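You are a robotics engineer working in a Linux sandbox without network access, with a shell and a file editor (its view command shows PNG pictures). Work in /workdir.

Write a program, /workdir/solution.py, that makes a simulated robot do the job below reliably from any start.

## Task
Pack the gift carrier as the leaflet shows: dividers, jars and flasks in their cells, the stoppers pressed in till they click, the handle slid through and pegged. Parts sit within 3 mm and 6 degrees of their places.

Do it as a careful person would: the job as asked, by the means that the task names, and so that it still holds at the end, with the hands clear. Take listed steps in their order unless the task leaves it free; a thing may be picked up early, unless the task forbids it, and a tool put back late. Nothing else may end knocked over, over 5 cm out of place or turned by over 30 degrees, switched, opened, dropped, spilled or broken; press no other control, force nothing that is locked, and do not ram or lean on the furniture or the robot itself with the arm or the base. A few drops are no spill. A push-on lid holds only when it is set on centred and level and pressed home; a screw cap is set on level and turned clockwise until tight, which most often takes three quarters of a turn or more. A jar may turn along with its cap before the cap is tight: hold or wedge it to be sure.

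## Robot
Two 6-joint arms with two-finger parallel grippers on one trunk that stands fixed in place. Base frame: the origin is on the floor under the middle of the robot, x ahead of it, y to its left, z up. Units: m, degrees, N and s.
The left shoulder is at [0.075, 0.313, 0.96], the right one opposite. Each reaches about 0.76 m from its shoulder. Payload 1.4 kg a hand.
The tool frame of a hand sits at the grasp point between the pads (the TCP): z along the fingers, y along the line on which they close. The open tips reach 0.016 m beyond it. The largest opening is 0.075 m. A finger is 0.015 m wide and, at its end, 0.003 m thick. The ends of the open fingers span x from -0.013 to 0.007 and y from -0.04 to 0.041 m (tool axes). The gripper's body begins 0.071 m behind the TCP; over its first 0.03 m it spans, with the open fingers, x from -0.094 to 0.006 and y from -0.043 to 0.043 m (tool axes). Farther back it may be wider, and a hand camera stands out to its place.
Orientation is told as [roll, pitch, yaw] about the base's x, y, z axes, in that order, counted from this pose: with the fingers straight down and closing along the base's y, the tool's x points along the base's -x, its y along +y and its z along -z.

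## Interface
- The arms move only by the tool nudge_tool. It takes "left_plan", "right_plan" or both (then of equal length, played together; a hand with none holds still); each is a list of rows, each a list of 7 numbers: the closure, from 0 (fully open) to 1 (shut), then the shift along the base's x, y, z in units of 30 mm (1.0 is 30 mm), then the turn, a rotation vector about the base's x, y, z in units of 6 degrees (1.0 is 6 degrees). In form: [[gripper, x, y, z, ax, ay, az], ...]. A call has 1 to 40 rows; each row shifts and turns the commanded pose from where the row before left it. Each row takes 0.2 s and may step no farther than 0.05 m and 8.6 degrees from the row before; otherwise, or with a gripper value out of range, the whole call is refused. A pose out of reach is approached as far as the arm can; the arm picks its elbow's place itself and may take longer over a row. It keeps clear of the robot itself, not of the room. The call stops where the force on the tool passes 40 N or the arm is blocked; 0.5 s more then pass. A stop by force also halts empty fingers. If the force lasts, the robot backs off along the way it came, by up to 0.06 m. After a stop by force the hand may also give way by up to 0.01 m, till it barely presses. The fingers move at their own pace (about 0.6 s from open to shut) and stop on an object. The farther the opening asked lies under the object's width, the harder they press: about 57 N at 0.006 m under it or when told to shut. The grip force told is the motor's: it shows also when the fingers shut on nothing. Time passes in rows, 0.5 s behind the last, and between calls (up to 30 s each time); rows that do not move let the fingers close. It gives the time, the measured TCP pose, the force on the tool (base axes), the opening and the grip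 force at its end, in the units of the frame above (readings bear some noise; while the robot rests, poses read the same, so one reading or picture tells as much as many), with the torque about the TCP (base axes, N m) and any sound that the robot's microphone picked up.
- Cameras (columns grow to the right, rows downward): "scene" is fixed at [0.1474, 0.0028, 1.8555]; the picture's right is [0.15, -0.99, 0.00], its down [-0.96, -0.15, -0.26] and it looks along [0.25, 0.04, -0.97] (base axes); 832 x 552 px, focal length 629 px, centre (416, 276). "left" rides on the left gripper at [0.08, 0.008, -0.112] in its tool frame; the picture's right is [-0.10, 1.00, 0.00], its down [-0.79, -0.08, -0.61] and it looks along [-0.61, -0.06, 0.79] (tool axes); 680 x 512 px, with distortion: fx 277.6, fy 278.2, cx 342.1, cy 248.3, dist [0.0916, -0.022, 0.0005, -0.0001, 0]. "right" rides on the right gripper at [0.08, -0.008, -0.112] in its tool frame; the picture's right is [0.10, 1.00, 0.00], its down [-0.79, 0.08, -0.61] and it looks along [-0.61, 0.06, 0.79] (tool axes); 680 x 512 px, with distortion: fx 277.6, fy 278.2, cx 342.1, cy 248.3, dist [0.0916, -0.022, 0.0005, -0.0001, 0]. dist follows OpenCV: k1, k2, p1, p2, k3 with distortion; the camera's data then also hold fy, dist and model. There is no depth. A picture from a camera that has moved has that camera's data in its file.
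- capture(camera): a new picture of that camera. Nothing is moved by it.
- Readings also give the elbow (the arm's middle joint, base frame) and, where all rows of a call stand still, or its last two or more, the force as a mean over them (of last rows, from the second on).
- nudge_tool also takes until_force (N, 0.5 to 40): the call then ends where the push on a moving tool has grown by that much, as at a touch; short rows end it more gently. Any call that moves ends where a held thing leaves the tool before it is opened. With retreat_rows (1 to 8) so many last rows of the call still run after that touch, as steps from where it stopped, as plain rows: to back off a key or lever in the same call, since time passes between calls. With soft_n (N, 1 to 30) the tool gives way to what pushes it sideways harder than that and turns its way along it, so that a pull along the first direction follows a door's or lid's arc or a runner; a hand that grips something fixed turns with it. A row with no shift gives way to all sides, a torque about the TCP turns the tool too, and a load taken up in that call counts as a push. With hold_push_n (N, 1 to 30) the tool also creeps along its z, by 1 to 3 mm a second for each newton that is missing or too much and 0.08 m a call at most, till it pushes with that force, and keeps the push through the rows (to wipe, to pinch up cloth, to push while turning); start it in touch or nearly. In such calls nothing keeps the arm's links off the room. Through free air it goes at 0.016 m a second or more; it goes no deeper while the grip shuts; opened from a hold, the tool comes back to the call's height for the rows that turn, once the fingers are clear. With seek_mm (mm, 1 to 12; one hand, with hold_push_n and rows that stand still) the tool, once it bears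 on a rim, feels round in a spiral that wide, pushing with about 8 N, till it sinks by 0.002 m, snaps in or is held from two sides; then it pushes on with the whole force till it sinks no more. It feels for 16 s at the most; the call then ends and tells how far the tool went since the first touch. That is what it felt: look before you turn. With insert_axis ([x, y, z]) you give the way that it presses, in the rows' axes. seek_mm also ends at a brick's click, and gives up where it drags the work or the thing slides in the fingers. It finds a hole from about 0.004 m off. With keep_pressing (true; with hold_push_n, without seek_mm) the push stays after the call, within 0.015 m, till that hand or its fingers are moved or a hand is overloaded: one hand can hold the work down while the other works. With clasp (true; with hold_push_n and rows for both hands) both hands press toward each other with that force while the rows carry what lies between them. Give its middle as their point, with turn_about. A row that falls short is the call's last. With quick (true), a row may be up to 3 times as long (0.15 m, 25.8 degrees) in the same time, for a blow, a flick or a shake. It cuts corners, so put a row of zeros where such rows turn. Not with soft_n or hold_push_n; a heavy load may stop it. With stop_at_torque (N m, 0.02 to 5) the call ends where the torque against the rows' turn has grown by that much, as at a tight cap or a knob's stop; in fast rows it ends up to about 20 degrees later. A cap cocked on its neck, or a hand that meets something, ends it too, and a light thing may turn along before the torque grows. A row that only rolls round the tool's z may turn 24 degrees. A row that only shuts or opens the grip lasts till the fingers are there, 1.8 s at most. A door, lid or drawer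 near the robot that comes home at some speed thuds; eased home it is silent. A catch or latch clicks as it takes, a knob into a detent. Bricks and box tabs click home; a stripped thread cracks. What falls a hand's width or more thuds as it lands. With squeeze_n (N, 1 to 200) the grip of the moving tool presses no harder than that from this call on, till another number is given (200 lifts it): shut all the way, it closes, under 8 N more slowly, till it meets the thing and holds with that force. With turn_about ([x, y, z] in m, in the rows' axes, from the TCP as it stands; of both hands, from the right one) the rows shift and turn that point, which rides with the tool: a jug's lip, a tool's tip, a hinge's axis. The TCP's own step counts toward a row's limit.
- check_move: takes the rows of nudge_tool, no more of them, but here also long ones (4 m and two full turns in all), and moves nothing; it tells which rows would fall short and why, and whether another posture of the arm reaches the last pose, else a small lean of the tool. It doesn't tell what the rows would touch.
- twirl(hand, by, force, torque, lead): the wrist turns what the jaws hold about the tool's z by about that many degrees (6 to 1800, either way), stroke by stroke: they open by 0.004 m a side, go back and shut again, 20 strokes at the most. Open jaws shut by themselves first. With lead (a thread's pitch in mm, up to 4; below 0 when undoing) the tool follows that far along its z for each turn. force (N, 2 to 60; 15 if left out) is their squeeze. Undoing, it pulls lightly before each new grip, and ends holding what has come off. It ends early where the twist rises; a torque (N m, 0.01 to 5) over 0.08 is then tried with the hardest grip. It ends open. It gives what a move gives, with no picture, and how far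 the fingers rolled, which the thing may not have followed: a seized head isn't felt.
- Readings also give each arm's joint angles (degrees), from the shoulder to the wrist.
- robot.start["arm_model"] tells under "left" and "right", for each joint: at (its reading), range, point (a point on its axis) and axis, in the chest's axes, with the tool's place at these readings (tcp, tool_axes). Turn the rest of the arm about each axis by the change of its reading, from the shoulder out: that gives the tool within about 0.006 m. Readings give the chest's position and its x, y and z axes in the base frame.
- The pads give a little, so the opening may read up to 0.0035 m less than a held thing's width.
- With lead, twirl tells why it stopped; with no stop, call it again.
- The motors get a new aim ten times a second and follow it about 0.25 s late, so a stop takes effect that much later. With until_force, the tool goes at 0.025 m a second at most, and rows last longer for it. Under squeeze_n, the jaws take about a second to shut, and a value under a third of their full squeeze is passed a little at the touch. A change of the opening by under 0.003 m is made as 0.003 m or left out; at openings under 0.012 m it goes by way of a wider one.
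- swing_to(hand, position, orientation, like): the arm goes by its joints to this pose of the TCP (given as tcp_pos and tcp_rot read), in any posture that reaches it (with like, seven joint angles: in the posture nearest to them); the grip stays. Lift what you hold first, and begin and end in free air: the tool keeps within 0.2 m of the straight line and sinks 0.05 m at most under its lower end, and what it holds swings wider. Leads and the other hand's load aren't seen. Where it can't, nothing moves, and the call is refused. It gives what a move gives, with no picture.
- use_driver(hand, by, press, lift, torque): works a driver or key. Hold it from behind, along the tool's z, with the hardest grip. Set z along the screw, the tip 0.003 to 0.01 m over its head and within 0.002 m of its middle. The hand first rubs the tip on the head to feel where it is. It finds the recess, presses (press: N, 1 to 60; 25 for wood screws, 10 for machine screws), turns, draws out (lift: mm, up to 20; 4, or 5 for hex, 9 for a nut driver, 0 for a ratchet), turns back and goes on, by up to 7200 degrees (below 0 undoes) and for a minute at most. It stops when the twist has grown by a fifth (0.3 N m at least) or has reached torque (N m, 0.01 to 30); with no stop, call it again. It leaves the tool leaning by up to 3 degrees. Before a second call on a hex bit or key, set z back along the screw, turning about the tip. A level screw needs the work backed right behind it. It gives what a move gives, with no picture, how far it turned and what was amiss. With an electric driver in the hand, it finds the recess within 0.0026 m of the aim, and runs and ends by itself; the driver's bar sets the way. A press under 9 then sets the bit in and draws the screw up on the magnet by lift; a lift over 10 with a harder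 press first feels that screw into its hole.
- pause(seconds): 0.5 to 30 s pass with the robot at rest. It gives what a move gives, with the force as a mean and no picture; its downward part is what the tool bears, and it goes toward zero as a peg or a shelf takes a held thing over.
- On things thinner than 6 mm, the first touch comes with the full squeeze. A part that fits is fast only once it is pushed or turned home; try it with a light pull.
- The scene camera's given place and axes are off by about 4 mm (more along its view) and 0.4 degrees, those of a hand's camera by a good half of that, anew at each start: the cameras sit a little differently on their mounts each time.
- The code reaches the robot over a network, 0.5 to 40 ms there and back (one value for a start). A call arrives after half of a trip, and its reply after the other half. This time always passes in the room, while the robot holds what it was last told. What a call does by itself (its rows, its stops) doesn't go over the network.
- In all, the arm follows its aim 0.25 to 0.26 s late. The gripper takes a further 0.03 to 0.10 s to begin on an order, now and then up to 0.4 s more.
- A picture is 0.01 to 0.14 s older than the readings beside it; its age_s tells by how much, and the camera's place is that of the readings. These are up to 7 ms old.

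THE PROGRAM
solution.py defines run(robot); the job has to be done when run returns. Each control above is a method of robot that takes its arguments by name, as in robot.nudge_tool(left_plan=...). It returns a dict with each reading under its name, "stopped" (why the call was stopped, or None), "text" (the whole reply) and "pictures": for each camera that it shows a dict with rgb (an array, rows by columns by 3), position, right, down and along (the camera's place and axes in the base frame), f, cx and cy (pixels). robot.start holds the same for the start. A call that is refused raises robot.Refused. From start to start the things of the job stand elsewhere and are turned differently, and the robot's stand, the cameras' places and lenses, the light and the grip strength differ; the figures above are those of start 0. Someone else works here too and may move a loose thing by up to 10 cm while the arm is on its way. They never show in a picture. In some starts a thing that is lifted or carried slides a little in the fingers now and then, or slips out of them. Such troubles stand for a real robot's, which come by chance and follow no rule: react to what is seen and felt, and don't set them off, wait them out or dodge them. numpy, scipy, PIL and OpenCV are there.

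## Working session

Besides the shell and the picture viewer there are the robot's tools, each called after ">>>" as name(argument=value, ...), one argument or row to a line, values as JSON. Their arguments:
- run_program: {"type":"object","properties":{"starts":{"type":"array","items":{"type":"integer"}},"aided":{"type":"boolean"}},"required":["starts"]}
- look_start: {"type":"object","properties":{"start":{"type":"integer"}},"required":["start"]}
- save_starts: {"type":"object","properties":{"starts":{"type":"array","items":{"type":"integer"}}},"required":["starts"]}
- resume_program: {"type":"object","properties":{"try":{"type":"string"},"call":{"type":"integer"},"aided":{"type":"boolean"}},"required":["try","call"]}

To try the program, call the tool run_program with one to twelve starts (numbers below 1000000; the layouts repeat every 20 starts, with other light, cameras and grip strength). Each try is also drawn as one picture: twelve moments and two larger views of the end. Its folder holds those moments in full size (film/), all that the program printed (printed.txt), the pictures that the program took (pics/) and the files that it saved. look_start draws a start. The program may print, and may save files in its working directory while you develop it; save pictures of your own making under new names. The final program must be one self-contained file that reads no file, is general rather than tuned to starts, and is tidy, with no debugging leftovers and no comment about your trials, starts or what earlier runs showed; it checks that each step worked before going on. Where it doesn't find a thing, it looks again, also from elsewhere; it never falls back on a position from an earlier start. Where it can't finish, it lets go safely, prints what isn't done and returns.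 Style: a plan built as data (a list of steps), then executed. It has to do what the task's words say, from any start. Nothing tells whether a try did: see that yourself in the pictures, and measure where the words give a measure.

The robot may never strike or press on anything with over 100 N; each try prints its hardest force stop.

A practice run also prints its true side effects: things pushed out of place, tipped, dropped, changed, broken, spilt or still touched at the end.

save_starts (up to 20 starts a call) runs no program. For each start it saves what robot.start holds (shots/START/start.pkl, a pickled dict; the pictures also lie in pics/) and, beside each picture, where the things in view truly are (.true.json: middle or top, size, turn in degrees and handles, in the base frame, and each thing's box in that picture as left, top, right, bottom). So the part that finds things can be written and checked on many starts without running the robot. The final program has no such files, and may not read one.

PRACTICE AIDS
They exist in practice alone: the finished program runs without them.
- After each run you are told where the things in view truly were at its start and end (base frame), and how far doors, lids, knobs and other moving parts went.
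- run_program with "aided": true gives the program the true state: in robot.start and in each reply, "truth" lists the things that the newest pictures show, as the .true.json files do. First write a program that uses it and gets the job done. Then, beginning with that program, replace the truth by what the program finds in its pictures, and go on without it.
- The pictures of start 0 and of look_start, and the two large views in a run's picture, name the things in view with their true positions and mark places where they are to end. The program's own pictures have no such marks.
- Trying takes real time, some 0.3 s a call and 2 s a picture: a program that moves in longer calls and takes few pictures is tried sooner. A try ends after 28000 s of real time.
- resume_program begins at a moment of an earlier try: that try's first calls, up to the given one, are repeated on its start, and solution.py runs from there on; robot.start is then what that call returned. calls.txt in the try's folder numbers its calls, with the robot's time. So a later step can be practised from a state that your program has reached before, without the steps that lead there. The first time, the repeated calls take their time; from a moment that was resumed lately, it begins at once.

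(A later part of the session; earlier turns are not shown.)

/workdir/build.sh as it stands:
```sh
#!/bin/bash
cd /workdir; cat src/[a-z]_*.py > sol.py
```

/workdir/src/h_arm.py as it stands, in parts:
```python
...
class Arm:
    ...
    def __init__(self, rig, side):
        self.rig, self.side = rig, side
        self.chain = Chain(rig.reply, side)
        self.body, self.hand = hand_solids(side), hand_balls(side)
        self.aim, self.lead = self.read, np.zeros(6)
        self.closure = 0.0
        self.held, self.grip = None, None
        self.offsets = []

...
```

```bash
cd /workdir; cat src/l_sight* src/m_skill* src/n_job*; cat dev.py rec.py mont.py
```

```text
# ---------------------------------------------------------------- keeping track of things

class Lost(Trouble):
    """A thing is not where it was thought to be."""


def best_fit(rig, thing, views, ways, wider):
    """The match of a thing near its known pose, or `wider` times as far off if that is clearly better."""
    kind, screens = thing.kind, rig.table.screens(thing)
    near = fit(kind.shape, thing.T, views, ways, screens, (8, 4, 2))
    far = fit(kind.shape, thing.T, views, ways * wider, screens, (24, 12, 6, 3, 2), 1500)
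    match = far if far.score > near.score + 0.05 else near
    if match.score < kind.sure - 0.17:
        raise Lost(f"the {kind.name} is not where it was")
    return match


def locate(rig, thing, views, shift=1.5, lift=0.7, tilt=None):
    """Updates the pose of a thing at rest."""
    spin = 50 / (thing.kind.radius / MM)
    ways = leeway(thing.kind, thing.T, shift, lift, spin / 2 if tilt is None else tilt, spin)
    rig.table.put(thing, best_fit(rig, thing, views, ways, 3).T)


def anchor(rig, views):
    """Updates the carrier's pose, and makes each view agree with it."""
    carrier = rig.table.carrier
    locate(rig, carrier, views, lift=0.1, tilt=0.02)
    for view in views:
        ways = freedom(1.2, 0.3)
        ways[:3] += np.cross(view.T[:3, 3] - carrier.T[:3, 3], ways[3:].T).T
        match = fit(CARRIER, carrier.T, [view], ways, rig.table.screens(carrier), (5, 3, 2))
        view.T = carrier.T @ inverse(match.T) @ view.T


def gauge(rig, arm, views):
    """Updates how the held thing lies in the hand, from the hand's own view and any others."""
    thing, tool = arm.held, views[0].T @ inverse(arm.chain.mount)
    thing.T = tool @ arm.seat
    ways = freedom((1.5, 0.7, 1.5), (1, 2, 1), tool[:3, :3])
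    if thing.kind.round:
        ways[3:] -= np.outer(thing.T[:3, 2], thing.T[:3, 2] @ ways[3:])
    ways[:3] += np.cross(carry(tool, 8 * MM * EZ[None])[0] - thing.T[:3, 3], ways[3:].T).T
    thing.T = best_fit(rig, thing, views, ways, 3).T
    arm.seat, arm.grip = inverse(tool) @ thing.T, inverse(arm.T) @ thing.T


def survey(rig):
    """Looks over the whole table, and finds anew whatever is not where it was."""
    views = rig.tour()
    if rig.table is None:
        rig.calibrate(views)
    table = rig.table
    for thing in list(table.things):
        try:
            locate(rig, thing, best_views(thing.kind, thing.T, views, table.screens(thing), 8))
        except Lost:
            table.things.remove(thing)
    for kind in KINDS.values():
        table.search(kind, views)


# ---------------------------------------------------------------- handling things

def expect(stopped, what):
    if stopped:
        raise Trouble(f"{what}: {stopped}")


def pick(rig, arm, thing, grip, hold):
    """Looks at a thing from close by and takes hold of it."""
    kind, width = thing.kind, thing.kind.widths[grip]
    rig.park(rig.other(arm))
    on_thing = inverse(thing.T) @ hold.T @ kind.grips[grip]
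    arm.travel(arm.chain.solve(backed(thing.T @ on_thing, BACK_OFF)), min(width + 2 * hold.play, OPEN))
    locate(rig, thing, [rig.look(arm.side)])
    tool = thing.T @ on_thing
    expect(arm.settle(backed(tool, 22 * MM), within=1.5 * MM), f"nearing the {kind.name}")
    expect(arm.settle(tool, within=1.2 * MM), f"nearing the {kind.name}")
    arm.open_to(0)
    if abs(arm.opening - width) > 4 * MM or arm.opening < 1 * MM:
        arm.open_to(min(width + 2 * hold.play, OPEN))
        arm.line(backed(tool, BACK_OFF))
        raise Lost(f"the fingers missed the {kind.name}")
    arm.held, arm.seat = thing, inverse(kind.grips[grip])
    arm.grip, thing.step = arm.seat, None
    thing.T = arm.T @ arm.grip


def let_go(arm, play):
    arm.held = None
    arm.open_to(min(arm.opening + 2 * play + 1 * MM, OPEN))
    arm.line(backed(arm.goal, BACK_OFF), rest=2)


def best_hold(rig, arm, stand):
    for daring in (0, 3 * MM):
        hold = holds(rig, arm, arm.held, stand, inverse(arm.grip)[None], np.array([arm.opening]), daring)[0]
        if np.isfinite(hold.cost):
            return hold
    raise Trouble(f"the {arm.held.kind.name} cannot be set down as it lies in the hand")


def hover(rig, arm, stand):
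    hold = best_hold(rig, arm, stand)
    arm.travel(arm.chain.solve(stand.lift(hold.T, arm.side) @ hold.T @ inverse(arm.grip)))
    return hold


def put_down(rig, arm, stand):
    thing = arm.held
    hold = hover(rig, arm, stand)
    gauge(rig, arm, [rig.look(arm.side)])
    tool, middle = hold.T @ inverse(arm.grip), carry(arm.grip, thing.kind.middle[None])[0]
    expect(arm.settle(moved(tool, 6 * MM * EZ), middle, 1.5 * MM), f"lowering the {thing.kind.name}")
    arm.line(moved(tool, -2 * MM * EZ), pace=3 * MM, until_force=10)
    let_go(arm, hold.play)
    thing.T = hold.T
    locate(rig, thing, [rig.look(arm.side)])


def fetch(rig, thing, goal):
    """Takes a thing in a grip in which it can be brought to its goal, putting it down on the way if need be."""
    for _ in range(4):
        arm, grip, hold, stand = first_leg(rig, thing, goal)
        pick(rig, arm, thing, grip, hold)
        expect(arm.line(moved(arm.goal, thing.way_out)), f"lifting the {thing.kind.name}")
        thing.way_out = 40 * MM * EZ
        if stand is goal:
            return arm
        put_down(rig, arm, stand)
    raise Trouble(f"no good grip on the {thing.kind.name}")


def draw_near(rig):
    """Slides the carrier to where both arms reach it well."""
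    carrier = rig.table.carrier
    berth = berth_for_carrier(rig, carrier)
    if berth is None:
        return
    carrier.way_out, start = 1 * MM * EZ, carrier.T
    arm, grip, hold, _ = first_leg(rig, carrier, Stand(berth, carrier.way_out))
    pick(rig, arm, carrier, grip, hold)
    tool = berth @ inverse(carrier.twin_near(start)) @ arm.goal
    stopped = arm.line(tool, pace=8 * MM, rest=2)
    let_go(arm, 5 * MM)
    carrier.T = pose(turn(EZ * heading(carrier.twin_near(berth)[:3, 0])), np.r_[carrier.T[:2, 3], TABLE])
    locate(rig, carrier, [rig.look(arm.side), rig.look("scene")], 3, 0.1, 0.02)
    expect(stopped, "sliding the carrier")


def watch(rig, arm, focus, ahead):
    """Has the other hand's camera look at some points, from beyond the poses `ahead` of the busy arm."""
    watcher = rig.other(arm)
    busy = sum((arm.solids(q) for q in arm.chain.solve(ahead) if np.isfinite(q).all()), arm.solids(arm.q))
    screens = rig.table.screens(arm.held) + arm.solids(arm.chain.solve(ahead[0]))
    watcher.travel(vantage(rig, watcher, focus, ahead[0][:3, 1], rig.surroundings() + busy, screens), OPEN)


def both_views(rig, arm):
    views = [rig.look(arm.side), rig.look(rig.other(arm).side)]
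    anchor(rig, views)
    return views


def insert(rig, arm, step):
    """Brings the held thing to its seat, checking with both cameras before each narrow place."""
    thing, table = arm.held, rig.table
    stand = step.stand(table)
    hold = hover(rig, arm, stand)
    spin = pose(stand.T[:3, :3].T @ hold.T[:3, :3])
    spin = moved(spin, (thing.kind.middle - spin[:3, :3] @ thing.kind.middle))
    short, out = norm((hold.T @ inverse(spin) - stand.T)[:3, 3]), unit(stand.way)
    depth = thing.kind.skin @ hold.T[:3, :3].T @ out
    front = thing.kind.skin[depth < depth.min() + 25 * MM]
    tip = thing.kind.skin[depth < depth.min() + 1 * MM].mean(axis=0)

    def tool(distance):
        return moved(step.place(table) @ spin, out * distance) @ inverse(arm.grip)

    for gate in np.array(step.gates) * MM:
        ahead = np.array([tool(gate), tool((gate + short) / 2), tool(short), backed(tool(short), BACK_OFF)])
        watch(rig, arm, carry(ahead[0] @ arm.grip, front), ahead)
        for attempt in range(4):
            views = both_views(rig, arm)
            if step.host(table) is not table.carrier:
                locate(rig, step.host(table), views, 0.7, 0.3, 0.2)
            gauge(rig, arm, views)
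            point = carry(arm.grip, tip[None])
            miss = (carry(tool(gate), point) - carry(arm.T, point))[0]
            if abs(miss @ out) < 3 * MM and norm(np.cross(miss, out)) < step.within * MM:
                break
            expect(arm.settle(tool(gate), point[0], 0.6 * step.within * MM), f"lining up the {thing.kind.name}")
    stopped = arm.line(tool(short - 1 * MM), pace=5 * MM, until_force=14, rest=2)
    left = (thing.middle - carry(step.place(table), thing.kind.middle[None])[0]) @ out
    print("  left", left * 1000, stopped)
    let_go(arm, hold.play)
    thing.T, thing.step = step.place(table) @ spin, step
    locate(rig, thing, both_views(rig, arm), 1.5, 3, 1)


# ---------------------------------------------------------------- the job

class Step:
    """One part to pack. Its `seat` and its `way` out are given in the carrier's frame, in millimetres.

    It is checked at the `gates`, distances from the seat, to lie `within` so much of its line. It sits `on` the part of
    an earlier step, or else in the carrier itself.
    """

    def __init__(self, name, seat, way, gates, within=1.2, yaw=0, on=None, short=(), swing=0):
        self.kind, self.seat, self.way = KINDS[name], pose(turn(EZ * yaw * DEG), np.array(seat) * MM), np.array(way) * MM
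        self.gates, self.within, self.on, self.short, self.swing = gates, within, on, short, swing

    def part(self, table):
        return next((thing for thing in table.things if thing.step is self), None)

    def host(self, table):
        return self.on.part(table) if self.on else table.carrier

    def place(self, table):
        """Where the part has to end."""
        if not self.on:
            return table.carrier.T @ self.seat
        return self.host(table).twin_near(self.on.place(table)) @ inverse(self.on.seat) @ self.seat

    def stand(self, table):
        return Stand(self.place(table), table.carrier.T[:3, :3] @ self.way, short=self.short, swing=self.swing)


FLASKS = [Step("flask", (x, 32.5, 5), (0, 0, 68), [60]) for x in (65, 0, -65)]
BAR = Step("handle", (0, 0, 141), (255, 0, 0), [243, 43])
PLAN = [
    Step("long divider", (0, 0, 5), (0, 0, 56), [49], short=(15, 28), swing=22),
    *[Step("short divider", (x, 0, 5), (0, 0, 68), [60], yaw=90, short=(12,)) for x in (-32.5, 32.5)],
    *FLASKS,
    *[Step("stopper", (flask.seat[0, 3] / MM, 32.5, 107), (0, 0, 28), [16], 0.8, on=flask, short=(5,)) for flask in FLASKS],
    *[Step(name, (x, -32.5, 5), (0, 0, 68), [60]) for name, x in (("ajvar jar", -65), ("plum butter jar", 0), ("apricot jar", 65))],
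    BAR,
    *[Step("peg", (x, 0, 135), (0, 0, 38), [27], 0.8, on=BAR, short=(7, 13)) for x in (-116, 116)]]


def pack(rig, step):
    table = rig.table
    loose = [thing for thing in table.of(step.kind) if not thing.step]
    if not loose:
        raise Lost(f"no {step.kind.name} is in sight")
    thing = min(loose, key=lambda each: each.T[0, 3] + 0.1 * (each.T[2, 2] < 0.9))
    insert(rig, fetch(rig, thing, step.stand(table)), step)
import pickle,time
from sol import *
from mont import mont
np.set_printoptions(precision=2,suppress=True,linewidth=200)
def rpy(r,p,y): return Rotation.from_euler('xyz',[r,p,y],degrees=True).as_matrix()@DOWN
U=np.array([1000]*3+[1/DEG]*3)
def loadlog(path):
    D=pickle.load(open(path,'rb')); chains={h:Chain(D['start'],h) for h in SIDES}; V=[]
    for l in D['log']:
        h=l['cam']
        if h=='scene': v=View(h,l['pic'])
        else:
            v=View(h,l['pic'],None,l['read'][h+'_opening'])
            v.read=pose(v.T[:3,:3]@chains[h].given_mount[:3,:3].T,l['read'][h+'_tcp_pos'])
        v.tag=l['tag']; v.all=l['read']; V.append(v)
    return D,chains,V
def ortho(v,T,xr,yr,s=8,grid=10,gamma=0.8):
    """picture of the plane z=0 of frame T; x to the right, y up (mm)"""
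    xs=np.arange(xr[0],xr[1],1/s)+.5/s; ys=np.arange(yr[1],yr[0],-1/s)-.5/s
    P=np.stack([*np.meshgrid(xs,ys),np.zeros((len(ys),len(xs)))],-1)*MM
    uv=v.project(P@T[:3,:3].T+T[:3,3]).astype(np.float32)
    im=cv2.remap(v.rgb,uv,None,cv2.INTER_CUBIC); im=(255*(im/255.)**gamma).astype(np.uint8)
    o=im.copy()
    for x in np.arange(np.ceil(xr[0]/grid)*grid,xr[1],grid):
        u=int((x-xr[0])*s); cv2.line(o,(u,0),(u,len(ys)),(0,255,255),1); cv2.putText(im,'%d'%x,(u+1,len(ys)-3),0,.35,(255,255,255),1)
    for y in np.arange(np.ceil(yr[0]/grid)*grid,yr[1],grid):
        u=int((yr[1]-y)*s); cv2.line(o,(0,u),(len(xs),u),(0,255,255),1); cv2.putText(im,'%d'%y,(1,u-1),0,.35,(255,255,255),1)
    return cv2.addWeighted(im,.75,o,.25,0)
def plane(T,o,x,y): return T@pose(np.stack([x,y,np.cross(x,y)],1),np.array(o)*MM)
def tpose(t):
    c=np.array(t['centre']); c[2]=t['foot_top_z'][0]; return pose(turn(EZ*t['yaw']*DEG),c)
def overlay(v,items,s=3,pad=15,others=Solids(),crop=True,flip=True,gamma=.8,box_=None):
    P=[]
    for sh,T in items:
        p,t,seen=sh.outline(carry(inverse(T),v.T[None,:3,3])[0]); p=carry(T,p[seen]); p=p[in_sight(v,p,others+sh.opaque.at(T))]; P.append(v.project(p))
    A=np.concatenate(P)
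    lo,hi=(np.maximum(A.min(0)-pad,0).astype(int),np.minimum(A.max(0)+pad,v.size).astype(int)) if len(A) and crop else (np.array([0,0]),v.size)
    if box_ is not None: s=min(box_/(hi-lo).max(),8)
    im=cv2.resize(v.rgb[lo[1]:hi[1],lo[0]:hi[0]],None,fx=s,fy=s,interpolation=cv2.INTER_CUBIC); im=(255*(im/255.)**gamma).astype(np.uint8)
    for k,p in enumerate(P):
        for u in ((p-lo+.5)*s-.5): cv2.circle(im,tuple((u*16).astype(int)),14,[(0,255,255),(255,255,255),(0,255,0),(255,0,255),(80,120,255)][k%5],-1,cv2.LINE_AA,4)
    return im[::-1,::-1] if flip and v.name!='scene' else im
def fitdims(make,d0,insts,V,free=None,iters=(5,3,2,2,2),vs=(.5,.12),verbose=True,others=None,centres=None):
    """joint fit of dimensions, instance poses (list of [T,ways]) and small view corrections; make(d)-> shape or list of shapes per instance"""
    d=dict(d0); keys=free or list(d); insts=[[T,w] for T,w in insts]; VT=[v.T.copy() for v in V]
    ofs=np.cumsum([len(keys)]+[w.shape[1] for _,w in insts]); n=ofs[-1]+6*len(V); tot=np.zeros(n)
    if centres is not None: tot[ofs[-1]:]=np.concatenate([step_to(c,v.T)/np.repeat([vs[0]*MM,vs[1]*DEG],3) for c,v in zip(centres,V)])
    mk=lambda d:(lambda s:s if isinstance(s,list) else [s]*len(insts))(make(d))
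    for reach in iters:
        S=mk(d); SS=[]
        for k in keys:
            e=dict(d); e[k]+=1e-4; SS.append(mk(e))
        Js=[];Wh=[];St=[]
        for vi,v in enumerate(V):
            for ii,(T,w) in enumerate(insts):
                eye=carry(inverse(T),v.T[None,:3,3])[0]; p,t,seen=S[ii].outline(eye); P=carry(T,p); t=t@T[:3,:3].T
                oth=sum([S[j].opaque.at(insts[j][0]) for j in range(len(insts))],others or Solids())
                seen&=in_sight(v,P,oth)&(abs(np.sum(unit(P-v.T[:3,3])*t,-1))<.97)
                if seen.sum()<5: continue
                P=P[seen]; px=v.project(P); nr=unit(v.project(P+1e-4*t[seen])-px)[:,::-1]*[-1,1]
                B=np.stack([np.sum((v.project(P+1e-5*a)-px)*nr,-1) for a in np.eye(3)],1)/1e-5
                J=np.zeros((len(P),n))
                for k,s2 in enumerate(SS):
                    p2=s2[ii].outline(eye)[0]
                    if len(p2)==len(p): J[:,k]=np.sum((carry(T,p2)[seen]-P)*B,1)/1e-4*2
                J[:,ofs[ii]:ofs[ii+1]]=np.c_[B,np.cross(P-T[:3,3],B)]@w
                J[:,ofs[-1]+6*vi:ofs[-1]+6*vi+6]=-np.c_[B*vs[0]*MM,np.cross(P-v.T[:3,3],B)*vs[1]*DEG]
                a,b=edge_peaks(v,px,nr,reach); Js.append(J.astype(np.float32));Wh.append(a);St.append(b)
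        J=np.concatenate(Js);Wh=np.concatenate(Wh);St=np.concatenate(St); x=np.zeros(n)
        for blur in np.linspace(reach/2,max(.7,reach/4),5):
            miss=Wh-(J@x)[:,None]; w=St*np.exp(-.5*(miss/blur)**2); pull=(w**2*miss).sum(1)/((w**2).sum(1)+1e-12); Wt=J.T*(w.max(1)*.5/blur**2)
            H=Wt@J+np.eye(n); x+=np.linalg.solve(H,Wt@pull-tot-x)
        tot+=x
        for k,key in enumerate(keys): d[key]+=2*x[k]
        for ii in range(len(insts)): insts[ii][0]=stepped(insts[ii][0],insts[ii][1]@x[ofs[ii]:ofs[ii+1]])
        for vi,v in enumerate(V): v.T=stepped(v.T,x[ofs[-1]+6*vi:][:6]*np.repeat([vs[0]*MM,vs[1]*DEG],3))
    sd=np.sqrt(np.diag(np.linalg.inv(H)))
    if verbose: print('score %.2f n %d'%(w.max(1).mean(),len(w)),' '.join('%s=%.2f(%.2f)'%(k,d[k],2*sd[i]) for i,k in enumerate(keys)))
    return d,[i[0] for i in insts]
def bestviews(V,P,n,k=2,oth=Solids(),span=None):
    sc=[]
    for v in V:
        if v.name=='scene': sc.append(0);continue
        d=v.T[:3,3]-P; pts=P[None] if span is None else span
        sc.append(in_sight(v,pts,oth).all()*max(unit(d)@n,0)/norm(d))
    return np.argsort(sc)[::-1][:k]
def orthos(V,P,xr,yr,k=2,s=8,grid=10,oth=Solids()):
    c=carry(P,np.array([[np.mean(xr),np.mean(yr),0],[xr[0]*.8+xr[1]*.2,np.mean(yr),0],[xr[0]*.2+xr[1]*.8,np.mean(yr),0]])*MM)
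    out=[]
    for i in bestviews(V,c[0],P[:3,2],k,oth,c):
        im=ortho(V[i],P,xr,yr,s=s,grid=grid); cv2.putText(im,'v%d'%i,(40,15),0,.5,(255,255,255),1); out.append(im)
    return out
def truth(n):
    import json
    out={}
    for c in('left','right','scene'):
        for t in json.load(open(f'/workdir/shots/{n}/pics/000_{c}.true.json'))['things']: out[(t['name'],tuple(t['centre']))]=t
    return list(out.values())
import glob
class Still:
    def __init__(s,start): s.start=start
def unpack(views):
    for v in views: v.rgb=cv2.imdecode(v.rgb,1); v.cache={}
    return views
def pack(views):
    out=[]
    for v in views:
        v=copy.copy(v); v.rgb=cv2.imencode('.png',v.rgb)[1]; v.free=None; v.cache={}; out.append(v)
    return out
def survey(n):
    D=pickle.load(open(sorted(glob.glob(f'/workdir/runs/00[789]_start{n}/survey.pkl'))[-1],'rb')); rig=Rig(Still(D['start'])); V=unpack(D['views'])
    for v in V: rig.mask(v)
    return rig,V
def calibrated(n,name='cal'):
    rig,V,extra=pickle.load(open(f'/workdir/data/{name}{n}.pkl','rb')); unpack(V)
    for v in V: rig.mask(v)
    return rig,V,extra
SH={'gift':CARRIER,'long':LONG_DIVIDER,'short':SHORT_DIVIDER,'carrier handle':HANDLE,'jar':JAR,'brandy':FLASK,'stopper':STOPPER,'peg':PEG}
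HT={'gift':172,'long':56,'short':56,'carrier handle':18,'jar':96,'brandy':115,'stopper':27,'peg':40}
def kname(t):
    n=t['name']
    return {'gift carrier':'carrier','long card divider':'long divider','short card divider':'short divider','carrier handle':'handle','brandy flask':'flask','flask stopper':'stopper','handle peg':'peg'}.get(n,n.replace('small ',''))
"""development only: counts and logs the calls"""
import pickle,time,numpy as np
class Rec:
    def __init__(s,robot,n=0): s.robot=robot; s.start=robot.start; s.Refused=robot.Refused; s.n=n; s.log=[]; s.truth=robot.start.get('truth')
    def __getattr__(s,k):
        if k.startswith('__'): raise AttributeError(k)
        f=getattr(s.robot,k)
        def g(**a):
            r=f(**a); s.n+=1
            if r.get('truth'): s.truth=r['truth']
            s.log.append((k,a,{x:y for x,y in r.items() if x!='pictures'})); return r
        return g
import cv2, numpy as np
def mont(ims,cols,path,scale=1.0,labels=None):
    ims=[cv2.resize(i,None,fx=scale,fy=scale,interpolation=cv2.INTER_AREA if scale<1 else cv2.INTER_CUBIC) if scale!=1 else i.copy() for i in ims]
    h=max(i.shape[0] for i in ims); w=max(i.shape[1] for i in ims)
    rows=(len(ims)+cols-1)//cols
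    out=np.zeros((rows*h,cols*w,3),np.uint8)
    for k,i in enumerate(ims):
        i=np.ascontiguousarray(i)
        cv2.putText(i,str(labels[k] if labels else k),(3,15),0,0.5,(255,255,0),1)
        out[k//cols*h:k//cols*h+i.shape[0],k%cols*w:k%cols*w+i.shape[1]]=i
    cv2.imwrite(path,out[...,::-1])
```

```bash
cd /workdir; sed -i 's/self.held, self.grip = None, None/self.held = self.grip = self.seat = None/' src/h_arm.py; ./build.sh; python -c "import sol"
```

```text
(no output)
```

>>> run_program(
  starts=[16,18,8],
  aided=true,
)

```text
start 16: the program ran to its end; ended at 171 s after 76 calls; force stops 0; side effects: gc long is still touched; picture: runs/010_start16/film.png
truly, at the start (base frame, m): gift carrier middle [0.437, 0.033, 0.846], turned -102.0 degrees; long card divider middle [0.547, -0.256, 0.798], turned -94.0 degrees; carrier handle middle [0.397, -0.246, 0.787], turned -94.0 degrees; small ajvar jar middle [0.418, 0.282, 0.818], turned -90.0 degrees; brandy flask middle [0.518, 0.458, 0.827], turned -90.0 degrees; small plum butter jar middle [0.437, 0.49, 0.818], turned -55.0 degrees; brandy flask middle [0.518, 0.37, 0.827], turned -90.0 degrees; small apricot jar middle [0.399, 0.379, 0.818], turned -177.0 degrees; brandy flask middle [0.518, 0.282, 0.827], turned -90.0 degrees; short card divider middle [0.497, -0.253, 0.798], turned -94.0 degrees; handle peg middle [0.358, -0.338, 0.777], turned -35.0 degrees; short card divider middle [0.449, -0.25, 0.798], turned -94.0 degrees; handle peg middle [0.419, -0.331, 0.777], turned -2.0 degrees; flask stopper middle [0.299, 0.451, 0.783], turned 55.0 degrees; flask stopper middle [0.333, 0.37, 0.784], turned -90.0 degrees; flask stopper middle [0.333, 0.282, 0.784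], turned -90.0 degrees
truly, at the end (base frame, m): gift carrier middle [0.363, 0.03, 0.846], turned -92.0 degrees; long card divider middle [0.363, 0.034, 0.855], turned -115.0 degrees; carrier handle middle [0.397, -0.246, 0.787], turned -94.0 degrees; small ajvar jar middle [0.418, 0.282, 0.818], turned -90.0 degrees; brandy flask middle [0.518, 0.458, 0.827], turned -90.0 degrees; small plum butter jar middle [0.437, 0.49, 0.818], turned -55.0 degrees; brandy flask middle [0.518, 0.37, 0.827], turned -90.0 degrees; small apricot jar middle [0.399, 0.379, 0.818], turned -177.0 degrees; brandy flask middle [0.518, 0.282, 0.827], turned -90.0 degrees; short card divider middle [0.497, -0.253, 0.798], turned -94.0 degrees; handle peg middle [0.356, -0.337, 0.777], turned -35.0 degrees; short card divider middle [0.449, -0.25, 0.798], turned -94.0 degrees; handle peg middle [0.416, -0.331, 0.777], turned -2.0 degrees; flask stopper middle [0.299, 0.451, 0.783], turned 55.0 degrees; flask stopper middle [0.333, 0.37, 0.784], turned -90.0 degrees; flask stopper middle [0.333, 0.282, 0.784], turned -90.0 degrees
done -2 call 51 t 101 real 99 
done -1 call 63 t 142 real 122 
FAILED 0 Trouble('the left camera cannot get a view')

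start 18: the program ran to its end; ended at 167 s after 74 calls; force stops 0; side effects: gc long is still touched; picture: runs/010_start18/film.png
truly, at the start (base frame, m): gift carrier middle [0.434, 0.046, 0.846], turned -88.0 degrees; long card divider middle [0.543, -0.221, 0.798], turned -91.0 degrees; carrier handle middle [0.393, -0.217, 0.787], turned -91.0 degrees; small ajvar jar middle [0.442, 0.289, 0.818], turned -73.0 degrees; brandy flask middle [0.525, 0.49, 0.827], turned -96.0 degrees; small plum butter jar middle [0.405, 0.483, 0.818], turned 160.0 degrees; brandy flask middle [0.524, 0.364, 0.827], turned -93.0 degrees; small apricot jar middle [0.424, 0.369, 0.818], turned -93.0 degrees; brandy flask middle [0.52, 0.276, 0.827], turned -93.0 degrees; short card divider middle [0.493, -0.22, 0.798], turned -91.0 degrees; handle peg middle [0.312, -0.283, 0.792], turned -154.0 degrees; short card divider middle [0.445, -0.219, 0.798], turned -91.0 degrees; handle peg middle [0.452, -0.334, 0.777], turned -51.0 degrees; flask stopper middle [0.341, 0.248, 0.783], turned -176.0 degrees; flask stopper middle [0.339, 0.373, 0.784], turned -93.0 degrees; flask stopper middle [0.337, 0.507, 0.783], turned 43.0 degrees
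truly, at the end (base frame, m): gift carrier middle [0.371, 0.054, 0.846], turned -91.0 degrees; long card divider middle [0.374, 0.058, 0.85], turned -113.0 degrees; carrier handle middle [0.393, -0.217, 0.787], turned -91.0 degrees; small ajvar jar middle [0.442, 0.289, 0.818], turned -73.0 degrees; brandy flask middle [0.525, 0.49, 0.827], turned -96.0 degrees; small plum butter jar middle [0.405, 0.483, 0.818], turned 160.0 degrees; brandy flask middle [0.524, 0.364, 0.827], turned -93.0 degrees; small apricot jar middle [0.424, 0.369, 0.818], turned -93.0 degrees; brandy flask middle [0.52, 0.276, 0.827], turned -93.0 degrees; short card divider middle [0.493, -0.22, 0.798], turned -91.0 degrees; handle peg middle [0.312, -0.283, 0.792], turned -154.0 degrees; short card divider middle [0.445, -0.219, 0.798], turned -91.0 degrees; handle peg middle [0.453, -0.336, 0.777], turned -51.0 degrees; flask stopper middle [0.341, 0.248, 0.783], turned -176.0 degrees; flask stopper middle [0.339, 0.373, 0.784], turned -93.0 degrees; flask stopper middle [0.337, 0.507, 0.783], turned 43.0 degrees
done -2 call 51 t 99 real 102 
done -1 call 62 t 139 real 124 
FAILED 0 Trouble('the left camera cannot get a view')

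start 8: the program ran to its end; ended at 281 s after 149 calls; force stops 0; side effects: none; picture: runs/010_start8/film.png
truly, at the start (base frame, m): gift carrier middle [0.465, 0.037, 0.846], turned -116.0 degrees; long card divider middle [0.603, -0.276, 0.798], turned -95.0 degrees; carrier handle middle [0.453, -0.263, 0.787], turned -95.0 degrees; small ajvar jar middle [0.474, 0.244, 0.818], turned 162.0 degrees; brandy flask middle [0.552, 0.408, 0.827], turned 159.0 degrees; small plum butter jar middle [0.468, 0.408, 0.818], turned -90.0 degrees; brandy flask middle [0.568, 0.32, 0.827], turned -90.0 degrees; small apricot jar middle [0.468, 0.32, 0.818], turned -90.0 degrees; brandy flask middle [0.568, 0.232, 0.827], turned -90.0 degrees; short card divider middle [0.553, -0.272, 0.798], turned -95.0 degrees; handle peg middle [0.377, -0.348, 0.777], turned -15.0 degrees; short card divider middle [0.505, -0.267, 0.798], turned -95.0 degrees; handle peg middle [0.551, -0.367, 0.777], turned -146.0 degrees; flask stopper middle [0.34, 0.26, 0.773], turned 114.0 degrees; flask stopper middle [0.381, 0.463, 0.773], turned 140.0 degrees; flask stopper middle [0.349, 0.362, 0.783], turned -114.0 degrees
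truly, at the end (base frame, m): gift carrier middle [0.411, 0.03, 0.846], turned -95.0 degrees; long card divider middle [0.411, 0.03, 0.794], turned -95.0 degrees; carrier handle middle [0.456, -0.263, 0.787], turned -95.0 degrees; small ajvar jar middle [0.474, 0.244, 0.818], turned 162.0 degrees; brandy flask middle [0.552, 0.408, 0.827], turned 159.0 degrees; small plum butter jar middle [0.468, 0.408, 0.818], turned -90.0 degrees; brandy flask middle [0.568, 0.32, 0.827], turned -90.0 degrees; small apricot jar middle [0.468, 0.32, 0.818], turned -90.0 degrees; brandy flask middle [0.568, 0.232, 0.827], turned -90.0 degrees; short card divider middle [0.408, -0.003, 0.794], turned 175.0 degrees; handle peg middle [0.378, -0.348, 0.777], turned -15.0 degrees; short card divider middle [0.413, 0.063, 0.794], turned 175.0 degrees; handle peg middle [0.553, -0.368, 0.777], turned -146.0 degrees; flask stopper middle [0.34, 0.26, 0.773], turned 114.0 degrees; flask stopper middle [0.381, 0.463, 0.773], turned 140.0 degrees; flask stopper middle [0.349, 0.362, 0.783], turned -114.0 degrees
done -2 call 51 t 101 real 100 
done -1 call 65 t 145 real 124 
  left 15.523243016835838 None
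done 0 call 93 t 189 real 168 mine 0.3 -0.5 1.0 | true 0.0 0.0 1.0 tilt 0
  left 4.755314896483789 None
done 1 call 123 t 235 real 208 mine 0.0 -0.3 1.3 | true 0.4 -0.8 1.0 tilt 1
  left 2.6441524441962287 None
done 2 call 149 t 281 real 254 mine -0.6 -0.7 1.1 | true 0.6 -0.1 1.0 tilt 0
FAILED 3 Trouble('no free way for the right arm')
```

```bash
cd /workdir; cat runs/010_start8/dev.txt | cut -c1-200; ls runs/010_start8; tail -5 runs/010_start8/calls.txt
```

```text
   0 STEP -2 
  51 done -2 call 51 t 101 real 100 
  51 STEP -1 
  51  pick carrier right at 461.8 42.4 846.1 up 1.00 grip -49.5 -67.6 38.1 lean -10 tilt 10 cost 0.2 play 7.5
  53    fit carrier r 0.66 n453 d 0.5 -0.2 0.2 0.1 0.0 -0.2
  57    settle r calls 4 miss -0.9 -0.9 0.6 spin 0.3 0.0 0.0 lead -1.2 1.1 0.5 0.0 0.6 0.0
  59    settle r calls 2 miss 0.4 0.6 0.6 spin 0.5 -0.4 -0.2 lead -0.7 2.0 -2.9 0.0 0.6 0.0
  60    opening 11.5 59.6
  65    fit carrier rs 0.71 n694 d 5.4 3.4 0.8 0.0 -0.0 -2.9
  65 done -1 call 65 t 145 real 124 
  65 STEP 0 long divider
  65  pick long divider right at 598.9 -271.1 797.7 up 1.00 grip -49.9 0.0 50.0 lean -7 tilt 9 cost 1.5 play 7.5
  67    fit long divider r 0.65 n217 d -0.0 -0.9 -0.4 0.1 0.8 0.1
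  69    settle r calls 2 miss -0.1 -0.1 1.1 spin -0.2 0.1 0.5 lead 1.2 -0.4 -1.4 0.0 0.0 0.0
  76    settle r calls 7 miss 4.0 -0.3 3.9 spin -0.2 -0.7 0.2 lead 0.3 -0.1 0.3 0.0 0.0 0.0
  77    opening 2.2 60.0
  82    fit carrier rl 0.64 n787 d 0.3 -0.4 -0.0 0.0 0.0 0.2
  82    fit long divider rl 0.75 n214 d 0.3 1.2 0.6 -0.3 0.4 -0.1
  86    settle r calls 4 miss -0.2 -0.5 0.1 spin 0.4 0.1 -0.1 lead -0.5 1.5 -0.3 0.2 0.4 0.8
  88    fit carrier rl 0.57 n724 d -0.3 0.9 0.1 0.0 0.0 -0.2
  88    fit long divider rl 0.76 n166 d 0.1 0.5 -0.2 0.2 0.7 -0.0
  89    send r {'until_force': 14} -> None [] F 0.1 -1.1 2.3
  93    fit carrier rl 0.64 n797 d -0.2 -0.5 0.0 0.0 0.0 0.1
  93    fit long divider rl 0.59 n175 d -0.5 -0.3 1.0 0.3 0.8 0.2
  93 done 0 call 93 t 189 real 168 mine 0.3 -0.5 1.0 | true 0.0 0.0 1.0 tilt 0
  93 STEP 1 short divider
  93  pick short divider right at 501.3 -262.0 798.0 up 1.00 grip -38.2 0.0 50.0 lean -14 tilt 14 cost 0.4 play 7.5
  96    fit short divider r 0.62 n114 d 1.7 -0.9 -0.1 0.0 0.2 -0.2
 101    settle r calls 5 miss -0.0 0.2 0.9 spin -0.5 -0.2 0.1 lead 1.6 -1.3 -1.0 0.0 0.0 0.0
 103    settle r calls 2 miss 0.2 -0.3 0.8 spin -0.4 -0.1 -0.1 lead 0.7 -0.3 -2.4 0.0 0.0 0.0
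 104    opening 1.9 60.0
 109    fit carrier rl 0.61 n1022 d -0.5 0.1 -0.0 0.0 0.0 0.4
 109    fit short divider rl 0.67 n130 d 1.2 0.2 -0.4 -0.3 0.6 0.0
 116    settle r calls 7 miss -0.3 -0.5 -0.7 spin -0.4 0.2 -0.3 lead 1.9 -0.4 3.9 0.4 -0.9 0.6
 118    fit carrier rl 0.66 n990 d 0.6 -0.1 0.2 0.0 -0.0 0.0
 118    fit short divider rl 0.66 n141 d -0.5 0.7 0.1 -0.1 -0.2 0.7
 119    send r {'until_force': 14} -> None [] F -4.8 -3.9 0.6
 123    fit carrier rl 0.63 n930 d -0.4 0.5 0.1 0.0 -0.0 0.0
 123    fit short divider rl 0.63 n154 d -0.3 -0.0 1.3 0.4 -0.3 -0.0
 123 done 1 call 123 t 235 real 208 mine 0.0 -0.3 1.3 | true 0.4 -0.8 1.0 tilt 1
 123 STEP 2 short divider
 123  pick short divider right at 548.6 -266.5 798.3 up 1.00 grip -37.9 0.0 50.0 lean -7 tilt 7 cost 0.4 play 7.5
 126    fit short divider r 0.58 n114 d 2.1 -0.7 -0.1 -0.0 -0.1 -0.1
 128    settle r calls 2 miss -1.1 0.1 0.7 spin -0.1 -0.2 0.4 lead 2.3 0.4 -2.5 0.0 -0.0 0.0
 129    settle r calls 1 miss -0.5 -0.1 1.0 spin -0.1 -0.5 0.1 lead 2.3 0.4 -2.5 0.0 -0.0 0.0
 130    opening 2.2 60.5
 135    fit carrier rl 0.52 n777 d -1.6 0.8 -0.2 -0.0 0.0 -0.1
 135    fit short divider rl 0.71 n145 d 1.2 0.3 -0.1 0.0 0.2 0.0
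 142    settle r calls 7 miss -0.6 0.0 0.3 spin 0.4 0.1 -0.2 lead -0.5 2.0 2.0 0.0 0.0 0.0
 144    fit carrier rl 0.51 n720 d 1.1 -0.3 0.1 0.0 -0.0 -0.0
 144    fit short divider rl 0.71 n147 d 0.1 -0.0 -0.0 -0.2 -0.1 -0.0
 145    send r {'until_force': 14} -> None [] F -2.0 -0.8 1.7
 149    fit carrier rl 0.46 n701 d -0.9 0.4 0.1 0.0 -0.0 0.0
 149    fit short divider rl 0.75 n152 d -0.7 0.7 1.1 2.5 -0.1 0.3
 149 done 2 call 149 t 281 real 254 mine -0.6 -0.7 1.1 | true 0.6 -0.1 1.0 tilt 0
 149 STEP 3 flask
 149  pick flask left at 550.5 413.9 827.1 up 1.00 grip 0.4 0.0 100.3 lean -42 tilt 42 cost 0.5 play 7.5
 149 Traceback (most recent call last):
  File "/workdir/harness.py", line 73, in run
    else: sol.pack(rig,PLAN[k])
          ~~~~~~~~^^^^^^^^^^^^^
  File "/workdir/sol.py", line 1815, in pack
    insert(rig, fetch(rig, thing, step.stand(table)), step)
                ~~~~~^^^^^^^^^^^^^^^^^^^^^^^^^^^^^^^
  File "/workdir/sol.py", line 1692, in fetch
    pick(rig, arm, thing, grip, hold)
    ~~~~^^^^^^^^^^^^^^^^^^^^^^^^^^^^^
  File "/workdir/harness.py", line 46, in pick
    pk(rig,arm,thing,grip,hold); say('   opening %.1f'%(arm.opening*1000),arm.reading('finger_force'))
    ~~^^^^^^^^^^^^^^^^^^^^^^^^^
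  File "/workdir/sol.py", line 1639, in pick
    rig.park(rig.other(arm))
    ~~~~~~~~^^^^^^^^^^^^^^^^
  File "/workdir/sol.py", line 1202, in park
    arm.travel(self.station(arm), None if arm.held else OPEN, rest=0)
    ~~~~~~~~~~^^^^^^^^^^^^^^^^^^^^^^^^^^^^^^^^^^^^^^^^^^^^^^^^^^^^^^^
  File "/workdir/sol.py", line 1098, in travel
    path = self.route(goal, self.rig.obstacles(self), widest)
  File "/workdir/sol.py", line 1093, in route
    raise Trouble(f"no free way for the {self.side} arm")
sol.Trouble: no free way for the right arm

calls.txt
ck-1.pkl
ck0.pkl
ck1.pkl
ck2.pkl
ck3.pkl
dev.txt
film
film.png
log.pkl
ov_-1.jpg
ov_0.jpg
ov_1.jpg
ov_2.jpg
pics
printed.txt
solution.py
145 277.4 s nudge_tool
146 278.6 s nudge_tool
147 280.7 s nudge_tool
148 280.7 s capture
149 280.7 s capture
```

View /workdir/runs/010_start8/film.png

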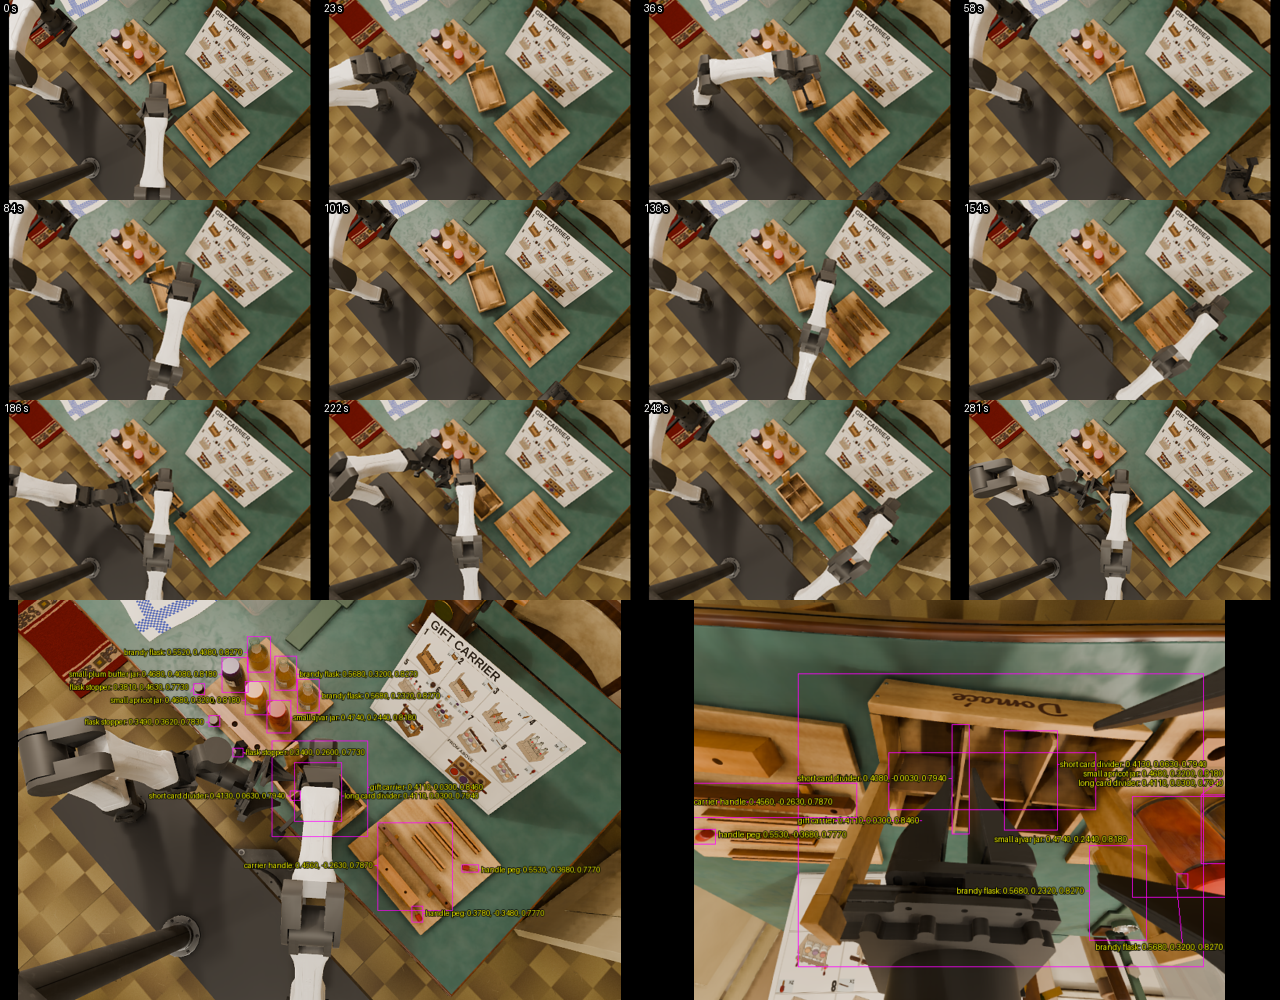

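```bash
cd /workdir; python -c "
import cv2,numpy as np
ims=[cv2.imread('runs/010_start8/ov_%d.jpg'%k) for k in range(3)]
w=max(i.shape[1] for i in ims)
cv2.imwrite('v/m.png',np.concatenate([np.pad(i,((0,0),(0,w-i.shape[1]),(0,0))) for i in ims]))
print([i.shape for i in ims])"; ls runs/010_start8/pics | tail -30; cat runs/010_start16/dev.txt | cut -c1-200 | head -24;  cat runs/010_start18/dev.txt | cut -c1-200 | head -24
```

```text
[(520, 1560, 3), (520, 1560, 3), (520, 1560, 3)]
113_left.json
113_left.png
117_right.json
117_right.png
130_right.json
130_right.png
131_left.json
131_left.png
140_right.json
140_right.png
141_left.json
141_left.png
146_right.json
146_right.png
147_left.json
147_left.png
150_right.json
150_right.png
160_right.json
160_right.png
161_left.json
161_left.png
169_right.json
169_right.png
170_left.json
170_left.png
175_right.json
175_right.png
176_left.json
176_left.png
   0 STEP -2 
  51 done -2 call 51 t 101 real 99 
  51 STEP -1 
  51  pick carrier left at 438.0 33.3 846.3 up 1.00 grip -49.5 -67.6 38.0 lean -0 tilt 0 cost 0.2 play 7.5
  53    fit carrier l 0.77 n398 d 0.5 1.7 0.5 0.1 0.1 0.1
  56    settle l calls 3 miss -0.7 0.9 0.4 spin 0.3 -0.2 0.3 lead 1.0 1.0 1.1 0.0 0.0 0.0
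  57    settle l calls 1 miss -0.2 -0.5 -0.1 spin 0.2 -0.4 0.2 lead 1.0 1.0 1.1 0.0 0.0 0.0
  58    opening 11.6 56.8
  63    fit carrier ls 0.79 n671 d -2.3 -2.0 1.1 -0.1 0.0 -1.3
  63 done -1 call 63 t 142 real 122 
  63 STEP 0 long divider
  63  pick long divider right at 546.9 -256.4 797.9 up 1.00 grip -49.9 0.0 50.0 lean -7 tilt 7 cost 0.9 play 7.5
  66    fit long divider r 0.83 n225 d 0.1 -0.1 -0.0 0.0 0.6 0.2
  68    settle r calls 2 miss 0.8 -0.2 1.0 spin -0.3 -0.1 0.4 lead 2.3 1.1 -3.4 0.0 0.0 0.0
  73    settle r calls 5 miss 0.0 -0.6 1.0 spin -0.3 0.1 0.1 lead 0.9 0.2 1.8 0.0 0.0 0.0
  74    opening 2.2 56.7
  76 Traceback (most recent call last):
  File "/workdir/harness.py", line 73, in run
    else: sol.pack(rig,PLAN[k])
          ~~~~~~~~^^^^^^^^^^^^^
  File "/workdir/sol.py", line 1815, in pack
    insert(rig, fetch(rig, thing, step.stand(table)), step)
    ~~~~~~^^^^^^^^^^^^^^^^^^^^^^^^^^^^^^^^^^^^^^^^^^^^^^^^^
  File "/workdir/sol.py", line 1749, in insert
   0 STEP -2 
  51 done -2 call 51 t 99 real 102 
  51 STEP -1 
  51  pick carrier left at 429.8 48.6 846.3 up 1.00 grip -49.5 -67.6 38.0 lean -0 tilt 0 cost 0.2 play 7.5
  53    fit carrier l 0.75 n396 d 1.2 2.4 0.4 0.3 -0.1 0.2
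  55    settle l calls 2 miss 0.3 0.2 0.9 spin -0.1 -0.2 0.2 lead 1.0 2.0 -2.9 0.5 -0.3 0.6
  56    settle l calls 1 miss 0.1 -0.1 1.0 spin -0.1 -0.2 0.1 lead 1.0 2.0 -2.9 0.5 -0.3 0.6
  57    opening 11.5 51.0
  62    fit carrier ls 0.72 n721 d -2.8 -1.6 0.1 0.0 -0.0 -0.3
  62 done -1 call 62 t 139 real 124 
  62 STEP 0 long divider
  62  pick long divider right at 537.2 -219.4 797.9 up 1.00 grip -49.9 0.0 50.0 lean -7 tilt 7 cost 0.7 play 7.5
  65    fit long divider r 0.79 n215 d 0.3 -0.2 -0.2 -0.0 -0.2 -0.0
  69    settle r calls 4 miss -0.1 0.1 1.3 spin 0.0 -0.3 0.1 lead 0.6 0.2 -0.2 0.0 0.0 0.0
  71    settle r calls 2 miss 0.7 -0.3 0.5 spin 0.0 -0.4 -0.2 lead 0.8 1.3 -1.4 0.0 0.0 0.0
  72    opening 2.1 51.2
  74 Traceback (most recent call last):
  File "/workdir/harness.py", line 73, in run
    else: sol.pack(rig,PLAN[k])
          ~~~~~~~~^^^^^^^^^^^^^
  File "/workdir/sol.py", line 1815, in pack
    insert(rig, fetch(rig, thing, step.stand(table)), step)
    ~~~~~~^^^^^^^^^^^^^^^^^^^^^^^^^^^^^^^^^^^^^^^^^^^^^^^^^
  File "/workdir/sol.py", line 1749, in insert
```

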